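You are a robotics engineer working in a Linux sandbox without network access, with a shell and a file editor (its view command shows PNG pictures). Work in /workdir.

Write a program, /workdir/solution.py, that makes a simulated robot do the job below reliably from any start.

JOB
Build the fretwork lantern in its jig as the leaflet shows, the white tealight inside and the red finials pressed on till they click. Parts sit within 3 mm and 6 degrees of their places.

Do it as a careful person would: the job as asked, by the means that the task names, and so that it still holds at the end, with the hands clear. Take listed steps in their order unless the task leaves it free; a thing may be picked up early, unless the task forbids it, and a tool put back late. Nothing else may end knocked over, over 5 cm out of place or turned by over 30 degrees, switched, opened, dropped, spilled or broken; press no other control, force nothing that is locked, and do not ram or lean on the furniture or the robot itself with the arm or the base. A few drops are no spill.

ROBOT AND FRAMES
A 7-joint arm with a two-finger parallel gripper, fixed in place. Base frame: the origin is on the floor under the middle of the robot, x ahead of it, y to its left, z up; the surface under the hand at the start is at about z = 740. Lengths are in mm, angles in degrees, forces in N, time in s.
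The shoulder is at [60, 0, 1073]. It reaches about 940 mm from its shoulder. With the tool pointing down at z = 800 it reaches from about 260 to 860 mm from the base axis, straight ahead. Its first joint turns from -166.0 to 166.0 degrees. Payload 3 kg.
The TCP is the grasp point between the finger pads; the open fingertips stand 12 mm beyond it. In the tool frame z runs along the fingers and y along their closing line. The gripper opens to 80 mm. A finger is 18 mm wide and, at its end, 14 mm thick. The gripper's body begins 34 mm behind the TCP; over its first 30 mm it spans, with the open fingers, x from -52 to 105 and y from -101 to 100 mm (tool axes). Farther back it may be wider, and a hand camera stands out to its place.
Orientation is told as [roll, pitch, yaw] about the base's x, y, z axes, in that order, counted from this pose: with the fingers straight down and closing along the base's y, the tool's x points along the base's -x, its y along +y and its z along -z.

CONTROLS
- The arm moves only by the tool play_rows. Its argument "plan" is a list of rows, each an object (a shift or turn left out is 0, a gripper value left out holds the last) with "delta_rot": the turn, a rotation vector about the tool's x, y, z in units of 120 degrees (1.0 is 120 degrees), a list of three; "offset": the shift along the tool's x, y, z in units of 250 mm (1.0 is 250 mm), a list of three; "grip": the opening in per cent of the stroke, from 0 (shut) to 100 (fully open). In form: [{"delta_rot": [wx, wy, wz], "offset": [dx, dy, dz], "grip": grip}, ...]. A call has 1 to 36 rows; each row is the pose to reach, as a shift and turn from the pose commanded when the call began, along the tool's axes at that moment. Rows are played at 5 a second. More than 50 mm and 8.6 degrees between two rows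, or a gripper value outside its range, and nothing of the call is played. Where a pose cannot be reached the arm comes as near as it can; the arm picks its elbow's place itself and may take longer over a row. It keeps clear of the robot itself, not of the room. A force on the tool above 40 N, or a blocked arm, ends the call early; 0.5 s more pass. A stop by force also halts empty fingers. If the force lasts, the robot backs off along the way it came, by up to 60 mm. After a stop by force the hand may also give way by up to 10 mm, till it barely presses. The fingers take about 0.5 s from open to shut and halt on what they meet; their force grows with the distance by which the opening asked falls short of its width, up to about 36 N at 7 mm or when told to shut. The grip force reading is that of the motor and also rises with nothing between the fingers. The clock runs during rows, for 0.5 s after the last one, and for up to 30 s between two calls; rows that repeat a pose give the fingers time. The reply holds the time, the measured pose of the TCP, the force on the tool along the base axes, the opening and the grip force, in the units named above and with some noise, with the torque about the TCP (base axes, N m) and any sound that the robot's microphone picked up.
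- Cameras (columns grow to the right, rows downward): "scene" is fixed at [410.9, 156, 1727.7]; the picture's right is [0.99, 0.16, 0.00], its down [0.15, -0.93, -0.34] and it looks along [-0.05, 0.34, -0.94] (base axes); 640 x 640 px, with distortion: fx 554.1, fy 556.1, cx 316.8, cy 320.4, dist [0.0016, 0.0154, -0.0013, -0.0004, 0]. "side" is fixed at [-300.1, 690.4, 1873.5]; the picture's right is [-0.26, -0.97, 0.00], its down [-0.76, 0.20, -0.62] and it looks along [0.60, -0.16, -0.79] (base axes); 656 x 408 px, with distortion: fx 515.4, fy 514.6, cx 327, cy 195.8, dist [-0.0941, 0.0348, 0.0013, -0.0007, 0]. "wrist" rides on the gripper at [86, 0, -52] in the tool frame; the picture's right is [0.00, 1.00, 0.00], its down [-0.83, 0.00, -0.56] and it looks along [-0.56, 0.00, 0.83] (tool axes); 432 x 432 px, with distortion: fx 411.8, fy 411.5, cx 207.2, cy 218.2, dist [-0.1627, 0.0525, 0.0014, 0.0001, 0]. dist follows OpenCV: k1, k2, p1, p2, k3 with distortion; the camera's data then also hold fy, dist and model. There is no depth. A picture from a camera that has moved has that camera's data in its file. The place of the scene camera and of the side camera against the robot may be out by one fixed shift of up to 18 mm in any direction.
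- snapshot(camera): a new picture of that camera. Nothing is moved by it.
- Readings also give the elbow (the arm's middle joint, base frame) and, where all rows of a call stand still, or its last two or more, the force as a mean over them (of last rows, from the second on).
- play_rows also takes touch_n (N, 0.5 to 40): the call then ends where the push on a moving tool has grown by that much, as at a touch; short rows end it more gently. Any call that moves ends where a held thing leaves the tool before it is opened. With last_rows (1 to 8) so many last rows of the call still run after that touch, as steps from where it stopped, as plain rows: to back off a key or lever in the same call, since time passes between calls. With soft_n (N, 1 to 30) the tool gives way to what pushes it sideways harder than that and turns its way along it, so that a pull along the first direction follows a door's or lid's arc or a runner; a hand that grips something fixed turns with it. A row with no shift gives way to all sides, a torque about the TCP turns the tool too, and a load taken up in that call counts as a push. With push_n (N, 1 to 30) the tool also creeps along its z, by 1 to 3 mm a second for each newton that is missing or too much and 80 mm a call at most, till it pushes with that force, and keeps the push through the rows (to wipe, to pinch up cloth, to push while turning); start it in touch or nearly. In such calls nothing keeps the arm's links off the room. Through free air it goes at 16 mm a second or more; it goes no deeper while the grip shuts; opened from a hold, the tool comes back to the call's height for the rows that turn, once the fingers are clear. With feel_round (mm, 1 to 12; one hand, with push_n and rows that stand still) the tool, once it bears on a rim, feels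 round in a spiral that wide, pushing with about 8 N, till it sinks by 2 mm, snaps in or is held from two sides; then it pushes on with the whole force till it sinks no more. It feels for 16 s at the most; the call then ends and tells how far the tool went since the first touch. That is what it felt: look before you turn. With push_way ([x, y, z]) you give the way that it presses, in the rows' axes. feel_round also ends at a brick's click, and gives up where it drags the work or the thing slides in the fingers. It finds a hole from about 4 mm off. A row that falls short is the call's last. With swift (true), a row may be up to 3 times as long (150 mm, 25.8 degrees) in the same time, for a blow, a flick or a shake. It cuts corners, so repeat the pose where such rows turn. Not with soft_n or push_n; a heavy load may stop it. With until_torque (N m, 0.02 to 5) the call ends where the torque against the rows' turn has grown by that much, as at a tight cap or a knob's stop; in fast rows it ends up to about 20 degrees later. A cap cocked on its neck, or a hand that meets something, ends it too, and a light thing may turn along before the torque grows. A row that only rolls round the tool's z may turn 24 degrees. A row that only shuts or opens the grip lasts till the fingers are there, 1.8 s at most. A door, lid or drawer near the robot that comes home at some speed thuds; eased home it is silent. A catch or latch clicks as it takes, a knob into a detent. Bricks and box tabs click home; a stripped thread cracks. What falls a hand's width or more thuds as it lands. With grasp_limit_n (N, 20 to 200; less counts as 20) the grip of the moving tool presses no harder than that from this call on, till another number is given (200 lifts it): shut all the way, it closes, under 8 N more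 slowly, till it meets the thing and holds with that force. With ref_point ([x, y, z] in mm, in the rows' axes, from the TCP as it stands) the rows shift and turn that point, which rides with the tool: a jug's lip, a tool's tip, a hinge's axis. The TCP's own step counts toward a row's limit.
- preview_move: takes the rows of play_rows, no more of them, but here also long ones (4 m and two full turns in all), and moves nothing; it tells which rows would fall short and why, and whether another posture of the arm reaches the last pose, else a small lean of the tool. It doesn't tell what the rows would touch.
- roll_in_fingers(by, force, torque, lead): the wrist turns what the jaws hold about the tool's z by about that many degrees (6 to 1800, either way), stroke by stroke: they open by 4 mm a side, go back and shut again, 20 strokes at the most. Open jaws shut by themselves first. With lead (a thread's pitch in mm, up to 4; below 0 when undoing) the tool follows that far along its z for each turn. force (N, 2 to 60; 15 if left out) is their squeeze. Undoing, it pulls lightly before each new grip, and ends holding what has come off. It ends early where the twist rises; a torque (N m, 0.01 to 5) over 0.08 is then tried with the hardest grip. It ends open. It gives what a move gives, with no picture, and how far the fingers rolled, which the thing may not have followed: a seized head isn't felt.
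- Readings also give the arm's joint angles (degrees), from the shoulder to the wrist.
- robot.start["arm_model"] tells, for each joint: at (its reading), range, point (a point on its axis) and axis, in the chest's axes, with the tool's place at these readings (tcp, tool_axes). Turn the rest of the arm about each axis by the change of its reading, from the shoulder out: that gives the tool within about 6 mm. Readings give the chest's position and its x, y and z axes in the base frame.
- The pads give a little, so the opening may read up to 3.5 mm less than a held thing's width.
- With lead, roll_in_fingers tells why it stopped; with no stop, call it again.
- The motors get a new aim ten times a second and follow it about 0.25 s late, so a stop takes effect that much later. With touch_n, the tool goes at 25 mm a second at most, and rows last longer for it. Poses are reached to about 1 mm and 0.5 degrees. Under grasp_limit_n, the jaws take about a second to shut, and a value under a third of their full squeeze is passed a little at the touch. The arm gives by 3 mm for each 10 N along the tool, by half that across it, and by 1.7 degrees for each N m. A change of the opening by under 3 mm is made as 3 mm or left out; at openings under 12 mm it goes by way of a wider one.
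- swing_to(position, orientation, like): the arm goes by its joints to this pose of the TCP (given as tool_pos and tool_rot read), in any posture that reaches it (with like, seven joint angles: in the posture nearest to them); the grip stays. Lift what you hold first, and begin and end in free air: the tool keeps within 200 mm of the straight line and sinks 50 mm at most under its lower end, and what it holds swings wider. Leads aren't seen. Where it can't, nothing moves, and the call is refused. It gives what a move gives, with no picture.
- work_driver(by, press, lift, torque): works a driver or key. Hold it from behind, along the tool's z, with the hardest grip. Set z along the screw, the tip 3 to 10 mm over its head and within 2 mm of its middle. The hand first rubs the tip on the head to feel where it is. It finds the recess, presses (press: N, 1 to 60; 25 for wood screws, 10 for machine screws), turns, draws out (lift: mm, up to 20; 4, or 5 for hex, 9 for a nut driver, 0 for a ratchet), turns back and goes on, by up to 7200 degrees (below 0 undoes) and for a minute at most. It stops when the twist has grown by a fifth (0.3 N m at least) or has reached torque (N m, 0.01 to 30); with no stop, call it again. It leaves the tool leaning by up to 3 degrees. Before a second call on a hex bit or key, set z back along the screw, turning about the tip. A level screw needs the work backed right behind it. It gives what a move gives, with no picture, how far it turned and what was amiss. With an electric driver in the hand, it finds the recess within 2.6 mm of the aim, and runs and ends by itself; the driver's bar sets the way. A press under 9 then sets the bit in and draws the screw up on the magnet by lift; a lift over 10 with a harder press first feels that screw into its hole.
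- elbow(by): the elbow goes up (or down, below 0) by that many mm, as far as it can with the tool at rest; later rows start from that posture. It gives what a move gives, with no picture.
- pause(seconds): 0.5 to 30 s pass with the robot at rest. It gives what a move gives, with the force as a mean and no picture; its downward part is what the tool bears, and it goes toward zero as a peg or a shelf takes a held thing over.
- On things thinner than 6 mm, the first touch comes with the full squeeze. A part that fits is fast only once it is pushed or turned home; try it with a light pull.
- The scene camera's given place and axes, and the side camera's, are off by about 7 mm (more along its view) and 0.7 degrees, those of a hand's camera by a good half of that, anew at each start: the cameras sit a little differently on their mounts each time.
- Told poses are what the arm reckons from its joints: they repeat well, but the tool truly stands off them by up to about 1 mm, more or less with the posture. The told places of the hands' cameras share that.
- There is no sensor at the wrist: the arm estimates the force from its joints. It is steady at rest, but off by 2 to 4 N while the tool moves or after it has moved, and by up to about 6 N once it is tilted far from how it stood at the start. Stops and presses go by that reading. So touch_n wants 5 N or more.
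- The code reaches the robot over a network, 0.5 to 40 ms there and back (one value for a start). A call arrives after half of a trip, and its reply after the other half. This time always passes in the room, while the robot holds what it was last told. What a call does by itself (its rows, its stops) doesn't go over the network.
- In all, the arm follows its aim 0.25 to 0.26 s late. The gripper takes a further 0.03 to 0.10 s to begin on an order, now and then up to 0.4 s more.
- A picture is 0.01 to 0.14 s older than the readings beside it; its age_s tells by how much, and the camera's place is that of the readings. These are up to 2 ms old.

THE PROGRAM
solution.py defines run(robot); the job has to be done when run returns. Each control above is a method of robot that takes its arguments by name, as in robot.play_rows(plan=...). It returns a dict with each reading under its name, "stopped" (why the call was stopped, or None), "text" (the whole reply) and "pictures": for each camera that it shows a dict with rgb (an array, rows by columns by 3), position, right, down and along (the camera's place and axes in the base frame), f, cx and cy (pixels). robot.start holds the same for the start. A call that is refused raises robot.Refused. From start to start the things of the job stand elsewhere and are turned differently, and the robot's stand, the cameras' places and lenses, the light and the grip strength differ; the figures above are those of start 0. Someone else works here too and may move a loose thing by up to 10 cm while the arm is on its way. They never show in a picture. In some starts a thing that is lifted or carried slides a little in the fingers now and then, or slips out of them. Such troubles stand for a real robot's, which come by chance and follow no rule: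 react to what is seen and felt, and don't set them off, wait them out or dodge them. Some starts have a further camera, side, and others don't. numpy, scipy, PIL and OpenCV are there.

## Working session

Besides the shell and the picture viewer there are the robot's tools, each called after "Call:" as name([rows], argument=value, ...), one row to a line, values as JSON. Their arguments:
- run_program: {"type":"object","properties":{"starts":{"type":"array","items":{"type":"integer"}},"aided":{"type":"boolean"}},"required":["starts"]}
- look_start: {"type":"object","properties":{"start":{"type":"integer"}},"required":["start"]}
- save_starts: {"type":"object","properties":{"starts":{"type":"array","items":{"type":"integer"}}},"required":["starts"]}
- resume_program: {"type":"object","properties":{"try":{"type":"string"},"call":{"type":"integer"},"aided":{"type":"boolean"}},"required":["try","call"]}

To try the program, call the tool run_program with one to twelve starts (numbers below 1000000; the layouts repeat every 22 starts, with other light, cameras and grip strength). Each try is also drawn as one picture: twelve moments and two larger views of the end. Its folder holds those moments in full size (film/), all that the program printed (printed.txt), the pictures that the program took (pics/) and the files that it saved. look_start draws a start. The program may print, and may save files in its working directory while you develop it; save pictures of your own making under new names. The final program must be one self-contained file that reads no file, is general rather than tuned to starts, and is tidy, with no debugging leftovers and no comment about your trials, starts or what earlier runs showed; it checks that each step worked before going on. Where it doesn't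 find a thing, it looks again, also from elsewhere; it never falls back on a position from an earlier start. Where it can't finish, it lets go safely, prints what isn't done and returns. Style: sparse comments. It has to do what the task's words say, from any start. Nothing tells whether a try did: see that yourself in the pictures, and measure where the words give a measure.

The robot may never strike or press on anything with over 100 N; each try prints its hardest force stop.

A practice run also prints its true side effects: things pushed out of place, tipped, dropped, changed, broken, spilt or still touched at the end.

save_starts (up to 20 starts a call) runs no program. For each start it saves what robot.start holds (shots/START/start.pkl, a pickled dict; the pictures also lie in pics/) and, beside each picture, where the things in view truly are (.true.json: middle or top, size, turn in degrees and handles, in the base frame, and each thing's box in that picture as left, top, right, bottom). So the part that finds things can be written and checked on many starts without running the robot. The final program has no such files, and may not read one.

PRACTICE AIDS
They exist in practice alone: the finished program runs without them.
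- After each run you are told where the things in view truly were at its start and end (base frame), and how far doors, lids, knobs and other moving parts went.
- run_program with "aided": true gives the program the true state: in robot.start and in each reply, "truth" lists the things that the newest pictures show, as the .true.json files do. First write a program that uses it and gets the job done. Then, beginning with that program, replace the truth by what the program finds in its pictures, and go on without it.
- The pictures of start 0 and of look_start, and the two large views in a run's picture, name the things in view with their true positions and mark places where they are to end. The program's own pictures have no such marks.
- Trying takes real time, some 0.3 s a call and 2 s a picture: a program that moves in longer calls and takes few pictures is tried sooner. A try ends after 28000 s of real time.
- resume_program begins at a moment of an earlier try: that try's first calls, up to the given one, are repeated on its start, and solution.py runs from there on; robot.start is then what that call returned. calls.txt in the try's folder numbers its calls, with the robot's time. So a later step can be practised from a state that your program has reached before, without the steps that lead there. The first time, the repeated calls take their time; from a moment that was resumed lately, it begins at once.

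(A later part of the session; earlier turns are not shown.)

```bash
cd /workdir && cat solution.py | sed -n 1000,1335p
```

```text
                view.pose = camera
            traced.append([])
            for k, edges in enumerate((SCREWS, BASE_MARKS, pad_edges(view.width))[:3 if stage else 2]):
                found, n, ok, _ = trace(view, edges.placed(places[k] if stage else view.site), reach if k == 2 else min(reach, 2.5))
                traced[-1].append((k, edges.at[ok], found[ok], n[ok]))
        x = least_squares(lambda x: np.r_[soften(misses(x), 4 if stage == 0 else reach / 4), 1.5 * x / spread], x, method="lm").x
    return model(x)


# ---------------------------------------------------------------- grasps

class Grasp:
    """A pose of the tool, the opening to come with, the width to expect, and a cost.

    With the tool aside of the part, one finger sweeps the part in. It is let go by the drop above its place.
    """

    def __init__(self, centred, width, play, cost, aside=0, drop=0):
        self.centred, self.pose, self.drop = centred, centred + aside * centred.R[:, 1], drop
        self.width, self.opening, self.cost = width, width + 2 * (play + abs(aside)), cost
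        self.up = unit(Z - centred.R[2, 1] * centred.R[:, 1])


def over(point, yaw, pitch, floor, roll=0, reach=0):
    """The tool straight over the point, its fingers, which reach so far to each side, just touching the floor's height."""
    R = tool(yaw, pitch, roll)
    return Pose([point[0], point[1], floor + np.abs(R[2]) @ (9, reach, 12)], R)


def grasps(part):
    pose, middle = part.pose, part.middle
    if part.shape is TEALIGHT:
        return [Grasp(over(middle, yaw, pitch, pose.p[2] + 6.5), 38, 6, 0.3 * abs(pitch), drop=2)
                for yaw in range(0, 360, 10) for pitch in (0, 15, 28, 38, 47, -15, -26)]
    if part.shape is POST and pose.R[2, 2] < 0.9:
        return [Grasp(over(pose([0, 0, 85]), heading(pose.R[:, 2]), pitch, middle[2] - 8.5), 20, 5, 45 - pitch) for pitch in (45, 40)]
    if part.shape is POST:
        return [Grasp(over(pose.p, pose.yaw + yaw, 0, pose.p[2] + POST_HEIGHT - 18), 20, 5, 0) for yaw in (0, 90, 180, 270)]
    if part.shape is PANEL and pose.R[2, 2] < 0.9:
        return [Grasp(over(pose([0, 0, 90]), heading(pose.R[:, 2]), 45, middle[2] + 20), 4, 7, 0)]
    if part.shape is PANEL:
        return [Grasp(over(pose([x, 0, 0]), pose.yaw + yaw, pitch, pose.p[2] + 78), 4, 7, 0.2 * abs(x) + 0.5 * abs(pitch), drop=0.4 * abs(pitch))
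                for yaw in (0, 180) for x in (0, 12, -12, 24, -24) for pitch in (0, 8, -8, 16, 24, 32)]
    if part.shape is ROOF:
        return [Grasp(over(middle, pose.yaw + yaw, pitch, pose.p[2] + ROOF_THICK + 2.5), 46.5, 5,
                      0.5 * abs(pitch) + 0.2 * abs(wrap(yaw - 45, 90))) for yaw in range(0, 360, 15) for pitch in (0, 15, -15, 28)]
    if pose.R[2, 2] > 0.9:
        return [Grasp(over(pose.p, yaw, pitch, pose.p[2] + 1.3), 19.5, 4, 0.1 * abs(pitch + 25), drop=2)
                for yaw in range(0, 360, 20) for pitch in (-25, 0, 20)]
    return [Grasp(over(pose([0, 0, 11]), heading(pose.R[:, 2]), pitch, middle[2] - 8.5), 19.5, 5, 0.2 * abs(pitch - 40), drop=6)
            for pitch in (40, 45, 32, 25)]


def loose_grasps(part):
    """Any way to take a finial that is good enough to lay it down elsewhere."""
    axis, floor = heading(part.pose.R[:, 2]), part.middle[2] - 8.5
    if part.pose.R[2, 2] > 0.9:
        return grasps(part)
    found = []
    for yaw in range(0, 360, 10):
        skew = abs(wrap(yaw, 180))
        width, centre = np.interp(skew, (0, 30, 45, 90), (19.5, 24, 25.5, 25)), np.interp(skew, (0, 90), (9, 12.5))
        cost = np.interp(skew, (0, 15, 45, 75, 90), (0, 4, 25, 16, 8))
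        for pitch in (0, 12, 24, 34, 44, -12, -22):
            for roll, rise, aside in ((0, 0, 0), (0, 3.5, 0), (7, 0, 0), (-7, 0, 0), (0, 1, 12), (0, 1, -12)):
                pose = over(part.pose([0, 0, centre]), axis + yaw, pitch, floor + rise, roll, width / 2 + 17)
                found.append(Grasp(pose, width, 3, cost + 0.15 * abs(pitch) + abs(roll) + rise + 0.7 * abs(aside), aside))
    return found


def any_grasps(part, table):
    """Ways to take a part however it lies."""
    round_about = [Rz(yaw) @ X for yaw in range(0, 180, 15)]
    points, ways_across, width, most_lean = {
        TEALIGHT: ([8.5 * Z], round_about, 38, 180),
        POST: (np.outer((94, 85, 60, 35, 10), Z), (X, Y), 20, 180),
        PANEL: (mirrored((8, 90), (30, 90), (32, 70), (32, 50), (32, 30), (30, 10), (8, 10)), [Y], 4, 180),
        ROOF: ([25 * Z], round_about, 46.5, 12),
        FINIAL: ([10 * Z], round_about, 19.5, 180)}[part.shape]
    found = []
    for across in np.vstack([ways_across, np.negative(ways_across)]) @ part.pose.R.T:
        roll, down = np.degrees(np.arcsin(min(abs(across[2]), 1))), unit(across[2] * across - Z + 1e-9)
        for pitch in np.arange(-45, 46, 11.25) if roll < 60 else ():
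            R = np.c_[np.cross(across, down), across, down] @ turn(pitch * Y)
            if -R[:, 2] @ part.pose.R[:, 2] >= np.cos(np.radians(most_lean)) - 1e-6:
                found += [Grasp(Pose(point - rise * down, R), width, play, 0.1 * (abs(pitch) + roll + i) + 0.6 * rise + 6 - play)
                          for i, point in enumerate(part.pose(points)) for rise in (0, 3.5, 7) for play in (6, 3)]
    if not found:
        return []
    p, R = as_arrays([grasp.pose for grasp in found])
    free = np.minimum(clearance(carried(BODY, p, R), part.boxes()) - 2, clearance(fingers(p, R, [g.opening for g in found]), [table_top(table)]))
    return [grasp for grasp, gap in zip(found, free) if gap > 0.8]


def telltales(shape, eye):
    """The edges by which a tealight or a finial shows how it sits in the fingers."""
    if shape is TEALIGHT:
        return circle([0, 0, 17], 19.1, DARKER, 96) + circle([0, 0, 17], 18.5, LIGHTER, 48)
    outline, rim = silhouette(shape.pieces, eye, shape.change, 1.0), circle([0, 0, 0], 9.5, ANY, 48)
    return outline + rim[rim.facing(eye) > 0.2] + circle([0, 0, 0], 4, (1, 0, 0)) if eye[2] < 0 else outline


def slip(view, shape, hold):
    """How far a held part has slid along the fingers, and whether it has tipped between them."""
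    slides = np.arange(-15, 50) / 3
    shifts = (slides[:, None, None] * Z + np.outer((-0.4, 0, 0.4), Y)).reshape(-1, 3) @ view.hand.R.T
    scores = []
    for tilt in (0, -20, -14, 14, 20) if shape is FINIAL else (0,):
        pose = view.hand @ Pose(R=turn(tilt * Y)) @ hold
        edges = telltales(shape, pose.inv()(view.pose.p)).placed(pose)
        scores.append(len(edges) * response(view, edges, shifts, 1.2).reshape(-1, 3).max(1))
    upright = scores[0]
    slid = upright.max() > 1.2 * upright[np.abs(slides) < 1.2].max()
    return slides[upright.argmax()] * slid, np.max(scores) > 1.25 * upright.max()


# ---------------------------------------------------------------- taking and placing

HOVER, EMPTY = 35.0, 1.0


class Handler(Mover):
    """Takes parts up, puts them into their places, and makes sure of each."""

    def __init__(self, robot):
        super().__init__(robot)
        self.busy, self.grasp, self.gripped, self.source = None, None, None, None
        self.tried = []

    def spot(self, part, view):
        """Takes the part's pose afresh from a close view."""
        shape, spot = part.shape, Pose(part.middle).at_height(self.bench.table)
        kinds, reach, spread, least = [[part.pose]], 12, ON_TABLE, 0.55
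        if part.astray:
            view.block(self.bench.obstacles(part))
            reach, spread, least = 2, (1, 1, 1, 0.5, 0.5, 0.5), 0.25
        elif shape is FINIAL:
            kinds = [resting(FINIAL, spot), [spot @ Pose(R=Rz(yaw)) @ ON_SHOULDER for yaw in range(0, 360, 15)]]
        elif shape is TEALIGHT:
            spread = (*ON_TABLE[:5], 0.01)
        elif shape is ROOF or part.pose.R[2, 2] < 0.9:
            kinds = [[part.pose.turned(spot, yaw) for yaw in (-3, 0, 3)]]
        else:
            reach, spread, least = 3, (*ON_TABLE[:5], 3), 0.3
        share, pose = best(locate(view, shape, guesses, Pose(part.middle), reach, spread) for guesses in kinds)
        if share < least:
            raise Mishap(f"the {shape.name} is not where it was")
        part.pose, part.slack = pose, 0.5

    def staleness(self, poses):
        """A cost for each time that about the same pose has been tried."""
        p, R = as_arrays(poses)
        return sum(15 * ((np.linalg.norm(p - old.p, axis=1) < 10) & ((R * old.R).sum((1, 2)) > 2.9)) for old in self.tried)

    def rank(self, options, obstacles, count=10):
        """The easiest few of the grasps that can be made, each with its cost and posture."""
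        options, ranked = sorted(options, key=lambda grasp: grasp.cost), []
        for i in range(0, len(options), 200):
            batch = options[i:i + 200]
            if len(ranked) == count and ranked[-1][0] < batch[0].cost + 5:
                break
            q, cost = self.judge([grasp.pose for grasp in batch], [grasp.opening for grasp in batch], obstacles)
            cost += [grasp.cost for grasp in batch] + 0.01 * np.abs(q - self.arm.q).sum(1)
            cost += self.staleness([grasp.pose for grasp in batch])
            ranked = sorted(ranked + [item for item in zip(cost, batch, q) if np.isfinite(item[0])], key=lambda item: item[0])[:count]
        return ranked

    def choose(self, part, options, goals):
        """The easiest grasp that also serves for one of the goals. Gives it with its posture, the goal, and that posture."""
        obstacles, moves = self.bench.obstacles(part), [goal @ part.pose.inv() for goal in goals]
        options = [grasp for grasp in options if any(move.R[2] @ grasp.pose.R[:, 2] < -0.35 for move in moves)]
        for count in (10, 150):
            pairs = [(*item, move) for item in self.rank(options, obstacles, count) for move in moves]
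            if not pairs:
                return None
            cost, grasp, q, move = zip(*pairs)
            q_goal, total = self.judge([by @ way.centred + way.drop * Z for way, by in zip(grasp, move)], [way.width + 10 for way in grasp], obstacles)
            total += cost + 0.015 * np.abs(q_goal - q).sum(1)
            i = total.argmin()
            if np.isfinite(total[i]):
                return grasp[i], q[i], move[i] @ part.pose, q_goal[i]

    def pick(self, part, ways, goals):
        """Takes the part up. Gives the goal that suits the grasp and its posture, or None if there is no way."""
        arm, looked = self.arm, False
        for _ in range(5):
            plan = self.choose(part, ways(part), goals)
            if not plan:
                return None
            grasp, q, goal, q_goal = plan
            above, self.busy = grasp.pose + grasp.up * (140 if part.shape is ROOF else 65), part
            if looked and np.all(np.less(arm.pose.gap(above), (20, 20))):
                break
            self.travel(above, q)
            arm.grip(max(grasp.opening, 44) if part.shape is FINIAL else grasp.opening)
            self.spot(part, arm.look())
            looked = True
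        else:
            raise Mishap(f"the {part.shape.name} does not stay put")
        arm.move(above, grip=grasp.opening, rest=1)
        self.tried.append(grasp.pose)
        if not arm.move(grasp.pose, step=5, touch_n=7):
            raise Mishap(f"the fingers met something beside the {part.shape.name}")
        arm.settle(grasp.pose)
        self.hold = grasp.centred.inv() @ part.pose + grasp.pose.inv()(arm.pose.p) * vec(-1, 0, -1)
        width = arm.grip(0, 20 if part.shape is TEALIGHT else 200)
        if not -(7 if part.shape is FINIAL else 3.5) < width - grasp.width < 3:
            raise Mishap(f"the {part.shape.name} is not between the fingers")
        self.tried.pop()
        self.held, self.grasp, self.gripped, self.source = part, grasp, width, arm.q
        arm.move(grasp.pose + 40 * Z, step=15)
        self.feel_hold()
        return goal, q_goal

    def feel_hold(self):
        if self.arm.width < 0.5 * self.gripped:
            raise Mishap(f"the {self.held.shape.name} slipped in the fingers")

    def check_hold(self):
        """Makes sure that the part is still held, and allows for a slide where a picture can show it."""
        shape = self.held.shape
        self.feel_hold()
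        if shape in (TEALIGHT, FINIAL):
            view = self.arm.look()
            view.hidden[:] = 0
            slide, tipped = slip(view, shape, self.hold)
            if tipped:
                raise Mishap(f"the {shape.name} sits askew in the fingers")
            self.hold += slide * Z

    def lower(self, goal, depth, tip):
        """Feels the held part down into the tool's goal, which it enters by the depth. Gives how far short it stops."""
        arm, entry = self.arm, goal + (depth + 3) * Z
        if arm.move(entry, step=5, touch_n=7):
            arm.settle(entry, tip)
            steps = ((max(depth - 7, 4), 2), (4, 5), (-1.5, 2))
            all(arm.move(goal + height * Z, step=step, touch_n=7) for height, step in (steps if depth > 13 else steps[2:]))
        return arm.pose.p[2] - goal.p[2]

    def insert(self, goal, depth, foot):
        """Puts the held part into its place, trying round it if need be. Gives how far short of it the tool stops."""
        arm, depth, early = self.arm, depth - self.grasp.drop, 0
        fingers_way, ahead = arm.pose.R[:, 2], unit(np.cross(arm.pose.R[:, 1], Z))
        for yaw, aside in ((0, 0), (0, 0), (0, 1.8), (180, 1.8), (90, 1.8), (270, 1.8)):
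            self.check_hold()
            aim = goal @ self.hold.inv() + self.grasp.drop * Z + aside * Rz(yaw) @ ahead
            aim += early * (fingers_way / fingers_way[2] - Z)
            arm.move(aim.at_height(arm.aim.p[2]))
            short = self.lower(aim, depth, self.hold([0, 0, foot]))
            self.feel_hold()
            if short < min(depth - 3.3, 16):
                return short
            if self.held.shape not in (TEALIGHT, FINIAL):
                # A touch above where the place begins tells how far the part has slid.
                early = max(early, short - depth)
            arm.move(aim + (max(depth, short) + 15) * Z, step=15)
        raise Mishap(f"the {self.held.shape.name} does not go in")

    def release(self, play=5):
        arm, self.held = self.arm, None
        if arm.width > EMPTY:
            arm.grip(min(arm.width + 2 * play, 80))
        arm.move(arm.pose + 65 * Z, step=20)

    def set_down(self, place, like, height):
        """Takes the held part over the place, feels it down from that height, and lets go."""
        part, aim = self.held, place @ self.hold.inv()
        aim += max(0.3, 1.2 - clearance(fingers(*as_arrays([aim]), self.arm.width + 6), [table_top(self.bench.table)])[0]) * Z
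        self.travel(aim + height * Z, like)
        self.arm.settle(aim + height * Z)
        all(self.arm.move(aim + above * Z, step=step, touch_n=7) for above, step in ((8, 4), (0, 1.5)))
        if self.arm.width < EMPTY:
            raise Mishap(f"the {part.shape.name} slipped out of the fingers")
        self.release(3)
        part.pose, part.slack = place, 1.0 if part.shape in (POST, PANEL) else 3.0

    def let_go(self):
        """Frees the hand; what it still holds goes back where it came from."""
        if self.held:
            self.arm.move(self.arm.aim, rest=6)
        if self.held and self.arm.width > EMPTY:
            self.set_down(self.held.pose, self.source, 40)
        else:
            self.release()

    def press(self, part, forces):
        """Presses the part home with the shut fingertips. Gives how far it then stands proud."""
        arm, seated = self.arm, part.pose(part.shape.top) + 12 * Z
        arm.grip(0)
        if not self.go_to_best([Pose(seated + 18 * Z, tool(self.bench.site.yaw + yaw)) for yaw in range(0, 360, 45)], 0, 0):
            raise Trouble(f"the {part.shape.name} cannot be pressed")
        above = arm.aim
        for force in forces:
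            arm.move(above + -36 * Z, step=1, touch_n=force)
            proud, clicked = arm.pose.p[2] - seated[2], arm.reply.get("heard")
            arm.move(above)
            if proud < (2.5 if clicked or part.shape is not FINIAL else 1):
                break
        arm.move(above + 47 * Z)
        return proud

    def in_place(self, part):
        """Whether the hand's camera sees the part where it belongs."""
        shape = PEG if part.shape is POST else part.shape
        share, pose = locate(self.arm.look(), shape, [part.pose], Pose(part.pose(shape.middle)), 1, (1, 1, 3, 0.01, 0.01, 0.01))
        return share > 0.35 and np.linalg.norm((pose.p - part.pose.p)[:2]) < 3

    def put_in(self, part, ways, goals, depth):
        """Takes the part to one of the goals, which it enters by the depth. Gives how far short it stopped; None if there is no way."""
        plan = self.pick(part, ways, goals)
        if not plan:
            return None
        goal, q = plan
        self.travel(goal @ self.hold.inv() + (depth + HOVER) * Z, q)
        short = self.insert(goal, depth, -depth if part.shape is POST else 0)
        if self.grasp.drop:
            self.arm.move(self.arm.pose + 1.8 * Z)
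        self.release()
        part.pose = goal
        return short

    def build_in(self, part, goals, depth):
        """Puts the part in, presses it home and checks it. False if there is no way to take it."""
        short = self.put_in(part, grasps, goals, depth)
        if short is None:
            return False
        if part.shape is FINIAL or short > 2.5:
            short = self.press(part, (19, 26, 33) if part.shape is FINIAL else (8, 14))
        part.built, part.astray = abs(short) <= 2.5, abs(short) > 2.5
        if part.astray or not self.in_place(part):
            raise Mishap(f"the {part.shape.name} does not sit in its place")
        self.busy = None
        return True


# ---------------------------------------------------------------- putting things right
```

```bash
cd /workdir && cat solution.py | sed -n 1335,1650p
```

```text
# ---------------------------------------------------------------- putting things right

def pushes(part, table, left):
    """Ways to push a part along, about so far left of its middle: the tool behind it, the direction, and a cost."""
    points, flattest = part.pose(np.vstack(part.shape.pieces)), min(part.pose.R.T, key=lambda axis: abs(axis[2]))
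    for bearing in heading(flattest) + np.arange(0, 360, 30 if part.shape in (TEALIGHT, FINIAL) else 90):
        way = Rz(bearing) @ X
        along = (points - part.middle) @ way
        floor = max(points[along < along.min() + 20, 2].min(), table) + 1.2
        for off, yaw, pitch in itertools.product((0, 8, -8), range(0, 360, 30), (0, 20, 35, -20)):
            behind = part.middle + (along.min() - 21) * way + (left + off) * np.cross(Z, way)
            if not pitch or yaw % 180 == 90 or part.shape is not PANEL:
                yield over(behind, bearing + yaw, pitch, floor), way, 0.3 * abs(pitch) + 15 * (yaw % 90 > 0) + abs(off)


def arc(wall, yaw, length, angles):
    """The tool's poses in which the edge of a fingertip turns a panel up about its foot at the wall."""
    return [wall @ Pose([14 + length * np.cos(a) + 2.5 * np.sin(a), 0, 12 + length * np.sin(a) + 1.2 * np.cos(a)], tool(yaw))
            for a in np.radians(angles)]


class Mender(Handler):
    """Finds parts that have got away, and brings them to where they can be taken the right way."""

    def survey(self, side=1, tidy=True):
        self.stand_aside(side)
        view = self.arm.overview()
        self.bench.survey(view, tidy)
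        return view

    def look_for(self, shape, near, overview):
        """Looks from all sides for a part that the bench does not know. Gives it, or None."""
        bench, pose = self.bench, None
        views, spot = [bench.weigh(overview, shape)], vec(*near[:2], bench.table + 40)
        for distance, yaws in ((390, (0, 120, 240)), (290, (45, 135, 225, 315)), (240, (0, 90, 180, 270))):
            for yaw in yaws:
                view = self.view_of(spot, distance, (5, 20, -10), (yaw, yaw - 25, yaw + 25))
                views += [bench.weigh(view, shape)] if view else []
            share, pose = track_down(views, shape, bench.site, [pose] if pose else [])
            if share > 0.55 and len(views) > 4 and np.linalg.norm(pose(shape.middle) - spot) < 60:
                poses = alike(shape, right_way_up(views, pose) if shape is PANEL else pose)
                return Part(shape, min(poses, key=lambda pose: pose.R[2, 0]), 1.0, astray=True)
            if share > 0.25:
                spot = pose(shape.middle)

    def find_again(self, part, near):
        bench, overview = self.bench, self.survey(tidy=False)
        bench.parts = [other for other in bench.parts if other is not part]
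        found = part.shape in bench.missing() and self.look_for(part.shape, near, overview)
        if found:
            bench.parts.append(part if part.same_as(found) else found)

    def recover(self):
        """Frees the hand and finds afresh the part that it was busy with."""
        self.let_go()
        if self.busy:
            near = self.arm.pose.p
            self.arm.move(self.arm.pose.at_height(max(near[2], self.bench.table + 200)))
            self.find_again(self.busy, near)
            self.busy = None

    def read_grooves(self, post):
        """Turns the post's pose so that its grooves face +x and +y."""
        view = self.view_of(post.pose([0, 0, POST_HEIGHT]), 160, (34, 20))
        if not view:
            raise Mishap("a post's grooves cannot be seen")
        post.pose = locate(view, PEG, [post.pose], post.pose + POST_HEIGHT * Z, 4, (5, 5, 0.01, 0.01, 0.01, 0.01))[1]
        spots = [[(Rz(yaw) @ vec(x, y, POST_HEIGHT)) for x in (7, 8.5) for y in ys] for ys in ((-2, 0, 2), (6, 7, 8)) for yaw in (0, 90, 180, 270)]
        rgb = np.log(view.sample(view.project(post.pose(spots))) + 4)
        odd = np.abs((rgb[:4] - np.median(rgb[4:], axis=(0, 1))) @ np.array([[3, -3, 0], [0.3, 0.3, 0]]).T).sum(2).mean(1)
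        post.pose = post.pose @ Pose(R=Rz(90 * (odd + np.roll(odd, -1)).argmax()))

    def ways_to_take(self, part):
        return any_grasps(part, self.bench.table) if part.astray else loose_grasps(part) if part.shape is FINIAL else grasps(part)

    def lay_aside(self, part):
        """Moves a part to a free spot where it can be taken the right way. False if there is no way."""
        bench, shape = self.bench, part.shape
        obstacles = bench.obstacles(part) + [LANTERN.placed(bench.base)]
        poses = [bench.site @ Pose([x, y, 0], Rz(yaw)) @ AT_REST[shape]
                 for x in (-140, -175, -210, -245) for y in range(-240, 241, 40) for yaw in range(0, 360, 45)]
        wanted = [box.placed(other.pose, 90) for other in bench.parts if other.astray and other is not part for box in other.shape.boxes]
        room = clearance(carried(shape.boxes, *as_arrays(poses)), obstacles + wanted)
        laid = [Part(shape, pose, 0) for pose, gap in zip(poses, room) if gap > 28]
        if not laid:
            return False
        cost = self.judge([grasps(option)[0].pose for option in laid], 45, obstacles)[1]
        cost += 0.02 * np.array([np.linalg.norm(option.middle - part.middle) for option in laid])
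        plan = self.pick(part, self.ways_to_take, [laid[i].pose for i in np.argsort(cost)[:16] if np.isfinite(cost[i])])
        if plan:
            self.set_down(*plan, 25)
            part.astray, self.busy = shape not in LOOSE, None
        return bool(plan)

    def put_in_rack(self, part):
        """Stands a post or a panel in a free place of its rack. False if there is no way."""
        bench = self.bench
        places, depth = (POST_PLACES, TENON) if part.shape is POST else (PANEL_PLACES, SLOT_DEPTH)
        poses = [pose for place in places for pose in alike(part.shape, bench.site @ place)]
        room = clearance(carried(part.shape.boxes, *as_arrays(poses)), [box for other in bench.parts if other is not part for box in other.boxes()])
        if self.put_in(part, self.ways_to_take, [pose for pose, gap in zip(poses, room) if gap > 5], depth) is None:
            return False
        if part.shape is POST:
            self.read_grooves(part)
        part.astray, self.busy = False, None
        return True

    def push(self, part, start, q, shift):
        """Comes down beside the part with shut fingers and pushes it. False if it met something on the way."""
        arm, self.busy = self.arm, part
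        self.tried.append(start)
        arm.grip(0)
        self.travel(start + 65 * Z, q)
        if not arm.move(start, step=5, touch_n=7):
            raise Mishap(f"the fingers met something beside the {part.shape.name}")
        arm.settle(start)
        return arm.move(start + shift, step=3, touch_n=7)

    def shove(self, part, badness, left=0, blind=0):
        """Pushes a part to where its place is least bad; for the blind stretch it may meet things. False if no push helps."""
        obstacles, steps = self.bench.obstacles(part), np.arange(0, 181, 20)
        starts, ways, cost = zip(*pushes(part, self.bench.table, left))
        shifts = (np.array(ways)[:, None] * steps[:, None]).reshape(-1, 3)
        q, tight = self.judge([start + step * way for start, way in zip(starts, ways) for step in steps], 0, obstacles)
        q, tight = q.reshape(len(starts), -1, 7), tight.reshape(len(starts), -1)
        moved = carried(part.shape.boxes, part.pose.p + shifts + 3 * Z, np.tile(part.pose.R, (len(shifts), 1, 1)))
        tight[(clearance(moved, obstacles).reshape(tight.shape) < -2) & (steps > blind)] = np.inf
        tight[:, 1:][np.abs(np.diff(q, axis=1)).max(2) > 30] = np.inf
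        tight[clearance(carried(BODY, *as_arrays(starts)), part.boxes()) < 12] = np.inf
        gain = (badness(part.middle[None]) - badness(part.middle + shifts)).reshape(tight.shape)
        cost = np.maximum.accumulate(tight, 1) + np.vstack(np.add(cost, self.staleness(starts)))
        worth = np.where(gain > 8, gain - 0.05 * steps - 0.5 * cost, -np.inf)
        i, k = np.unravel_index(worth.argmax(), worth.shape)
        if np.isinf(worth[i, k]):
            return False
        self.push(part, starts[i], q[i, 0], (steps[k] + 8) * ways[i])
        self.arm.move(self.arm.pose + -5 * ways[i])
        self.recover()
        return True

    def make_room(self, part):
        """Pushes a part away from other things, within easy reach. False if no push helps."""
        obstacles = self.bench.obstacles(part)
        return self.shove(part, lambda points: (np.abs(np.hypot(*points.T[:2]) - 560) - 130).clip(0) - distances(points, obstacles).clip(0, 120))

    def jog(self, part):
        """Gives a part that is stuck a short push, whichever way the hand can get at it."""
        return self.shove(part, lambda points: np.abs(np.linalg.norm(points - part.middle, axis=1) - 20), blind=20)

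    def side_to_raise(self, part, wall):
        """The hand's turn and posture in which it can raise a panel at that wall, or None."""
        for yaw in (90, 270):
            q, cost = self.judge(arc(wall, yaw, 170, [0]) + arc(wall, yaw, 85, range(0, 91, 10)), 0, self.bench.obstacles(part))
            if np.isfinite(cost).all() and np.abs(np.diff(q[:, 6])).max() < 90:
                return yaw, q[0]

    def raise_panel(self, part):
        """Works a panel that lies flat toward the end of a rack, and there turns it up on edge. False if there is no way."""
        site, zones, skew = self.bench.site, [], wrap(part.pose.yaw - self.bench.site.yaw, 90)
        for wall, half in RACK_ENDS:
            ahead, aside, height = (site @ wall).inv()(part.middle)
            here = site @ wall @ Pose([0, aside, 0])
            side = 0 < ahead < 122 and abs(aside) < half - 6 and height < 6 and abs(skew) < 22 and self.side_to_raise(part, here)
            if side:
                return self.turn_up(part, here, *side, square=abs(skew) < 12)
            if self.side_to_raise(part, site @ wall):
                zones.append(Box([70, 20 - half, 0], [105, half - 20, 200], site @ wall))

        def off_zone(points):
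            return distances(points, zones) + 2 * distances(points, [LANE.placed(site)])

        def unturned(points):
            return 2 * np.abs(np.linalg.norm(points - part.middle, axis=1) - 1.3 * abs(skew)) + 0.3 * off_zone(points)

        return bool(zones) and (abs(skew) >= 22 and self.shove(part, unturned, 27 * np.sign(skew)) or self.shove(part, off_zone))

    def turn_up(self, part, wall, yaw, q, square):
        """Pushes a flat panel against the wall; if it lay square to that, goes on to stand it up there."""
        arm = self.arm
        start, end = (arc(wall, yaw, length, [0])[0] for length in (wall.inv()(part.pose(PANEL.pieces[0]))[:, 0].max() + 8, 80))
        self.push(part, start, q, end.p - start.p)
        length = wall.inv()(arm.pose.p)[0] - 14
        if square and length < 103:
            arm.move(*arc(wall, yaw, length - 1.3, np.arange(2.5, 91, 2.5)), rest=2)
            arm.move(arm.aim + 6 * Z, step=1)
        else:
            arm.move(arm.pose + 5 * wall.R[:, 0])
        self.recover()
        return True

    def put_right(self, part):
        """Brings a part nearer to a pose from which it can be built in. False if there is no way."""
        if self.lay_aside(part) if part.shape in LOOSE else self.put_in_rack(part) or self.lay_aside(part) and self.put_in_rack(part):
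            return True
        return self.raise_panel(part) if part.shape is PANEL else self.make_room(part)


# ---------------------------------------------------------------- the job

class Builder(Mender):

    def begin(self):
        for side in (1, -1):
            self.stand_aside(side)
            view = self.arm.overview()
            self.bench = Bench.seen_in(view)
            if self.bench:
                break
        else:
            raise Mishap("the jig is not to be seen")
        self.bench.stock()
        self.bench.survey(view)
        self.calibrate()
        self.bench.stock()
        for post in self.bench.waiting(POST):
            self.read_grooves(post)
        self.survey()

    def find(self, shape):
        """The loose parts of that kind. If none is known, it looks again, and then from close by."""
        bench = self.bench
        for side in (1, -1):
            if not bench.waiting(shape):
                self.survey(side)
        for x, y in ((0, 0), (60, 220), (0, 440), (-220, 330), (-220, 110), (-220, -110), (-220, -330), (0, -440), (60, -220), (240, -330)):
            if not bench.waiting(shape) and shape in LOOSE:
                view = self.view_of(bench.site([x, y, 0]), 380)
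                if view:
                    bench.search(view)
        for y in (0, 250):
            if not bench.waiting(shape):
                bench.parts += filter(None, [self.look_for(shape, bench.site([0, y, 0]), self.survey(tidy=False))])
        if not bench.waiting(shape):
            raise Trouble(f"a {shape.name} is nowhere to be seen")
        return bench.waiting(shape)[::1 if shape in LOOSE else -1]

    def places(self, offset, yaws):
        return [self.bench.base @ Pose(offset, Rz(yaw)) for yaw in yaws]

    def build_one(self, shape, *place):
        """Builds in a part of that kind; first it sees to those gone astray, and makes room where none can be taken."""
        moved = []
        for _ in range(24):
            parts = self.find(shape)
            if any(self.put_right(part) for part in self.bench.parts if part.astray):
                continue
            if any(self.build_in(part, *place) for part in parts if not part.astray):
                return
            near = [other for kind in LOOSE[::-1] for other in self.bench.waiting(kind)
                    if other not in moved and any(np.linalg.norm(other.middle - part.middle) < 130 for part in parts)]
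            moved.append(next(filter(self.lay_aside, near), None) or next(filter(self.make_room, near), None))
            if not moved[-1] and not any(self.jog(part) for part in parts if part.astray):
                self.find_again(parts[0], parts[0].middle)
                raise Mishap(f"no {shape.name} can be taken")
        raise Trouble(f"no {shape.name} can be brought to where it can be taken")

    def free_finials(self):
        """Takes away the finials that the finished lantern would shut in."""
        bench = self.bench
        for part in bench.waiting(FINIAL):
            later = bench.fixtures() + bench.others + [LANTERN.placed(bench.base)]
            if not any(cost < 25 for cost, *_ in self.rank(loose_grasps(part), later)):
                self.lay_aside(part)

    def set_tealight(self):
        if not self.bench.count(TEALIGHT):
            self.build_one(TEALIGHT, self.places([0, 0, RECESS], range(0, 360, 30)), BASE_TOP - RECESS)

    def set_posts(self):
        for k in (1, 0, 2, 3)[self.bench.count(POST):]:
            i, j = CORNERS[k]
            self.free_finials()
            self.build_one(POST, self.places([i * SPAN, j * SPAN, BASE_TOP], [90 * k]), TENON)

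    def set_panels(self):
        for yaw in (-90, 0, 180, 90)[self.bench.count(PANEL):]:
            self.build_one(PANEL, self.places(Rz(yaw) @ vec(SPAN, 0, BASE_TOP), [yaw + 90, yaw - 90]), POST_HEIGHT)

    def set_roof(self):
        self.survey()
        if not self.bench.count(ROOF):
            self.build_one(ROOF, self.places([0, 0, BASE_TOP + POST_HEIGHT], (0, 90, 180, 270)), PEG_TOP - POST_HEIGHT)

    def set_finials(self):
        self.survey()
        for i, j in CORNERS[self.bench.count(FINIAL):]:
            self.build_one(FINIAL, self.places([i * SPAN, j * SPAN, BASE_TOP + POST_HEIGHT + ROOF_THICK], range(0, 360, 15)), 12)

    def persist(self, step):
        """Does the step; after a mishap it frees the hand, looks afresh and takes it up again."""
        for attempt in range(12):
            try:
                if attempt:
                    self.recover()
                return step()
            except (Mishap, self.arm.robot.Refused) as mishap:
                last = mishap
        raise Trouble(last)


def run(robot):
    builder = Builder(robot)
    steps = [("finding the jig", builder.begin), ("the tealight", builder.set_tealight), ("the posts", builder.set_posts),
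             ("the panels", builder.set_panels), ("the roof", builder.set_roof), ("the finials", builder.set_finials)]
    try:
        while steps:
            builder.persist(steps[0][1])
            steps.pop(0)
    except Exception as trouble:
        print(f"Stopped: {trouble}. Not done: {', '.join(name for name, _ in steps)}.")
    for finish in (builder.let_go, builder.stand_aside):
            finish()
```

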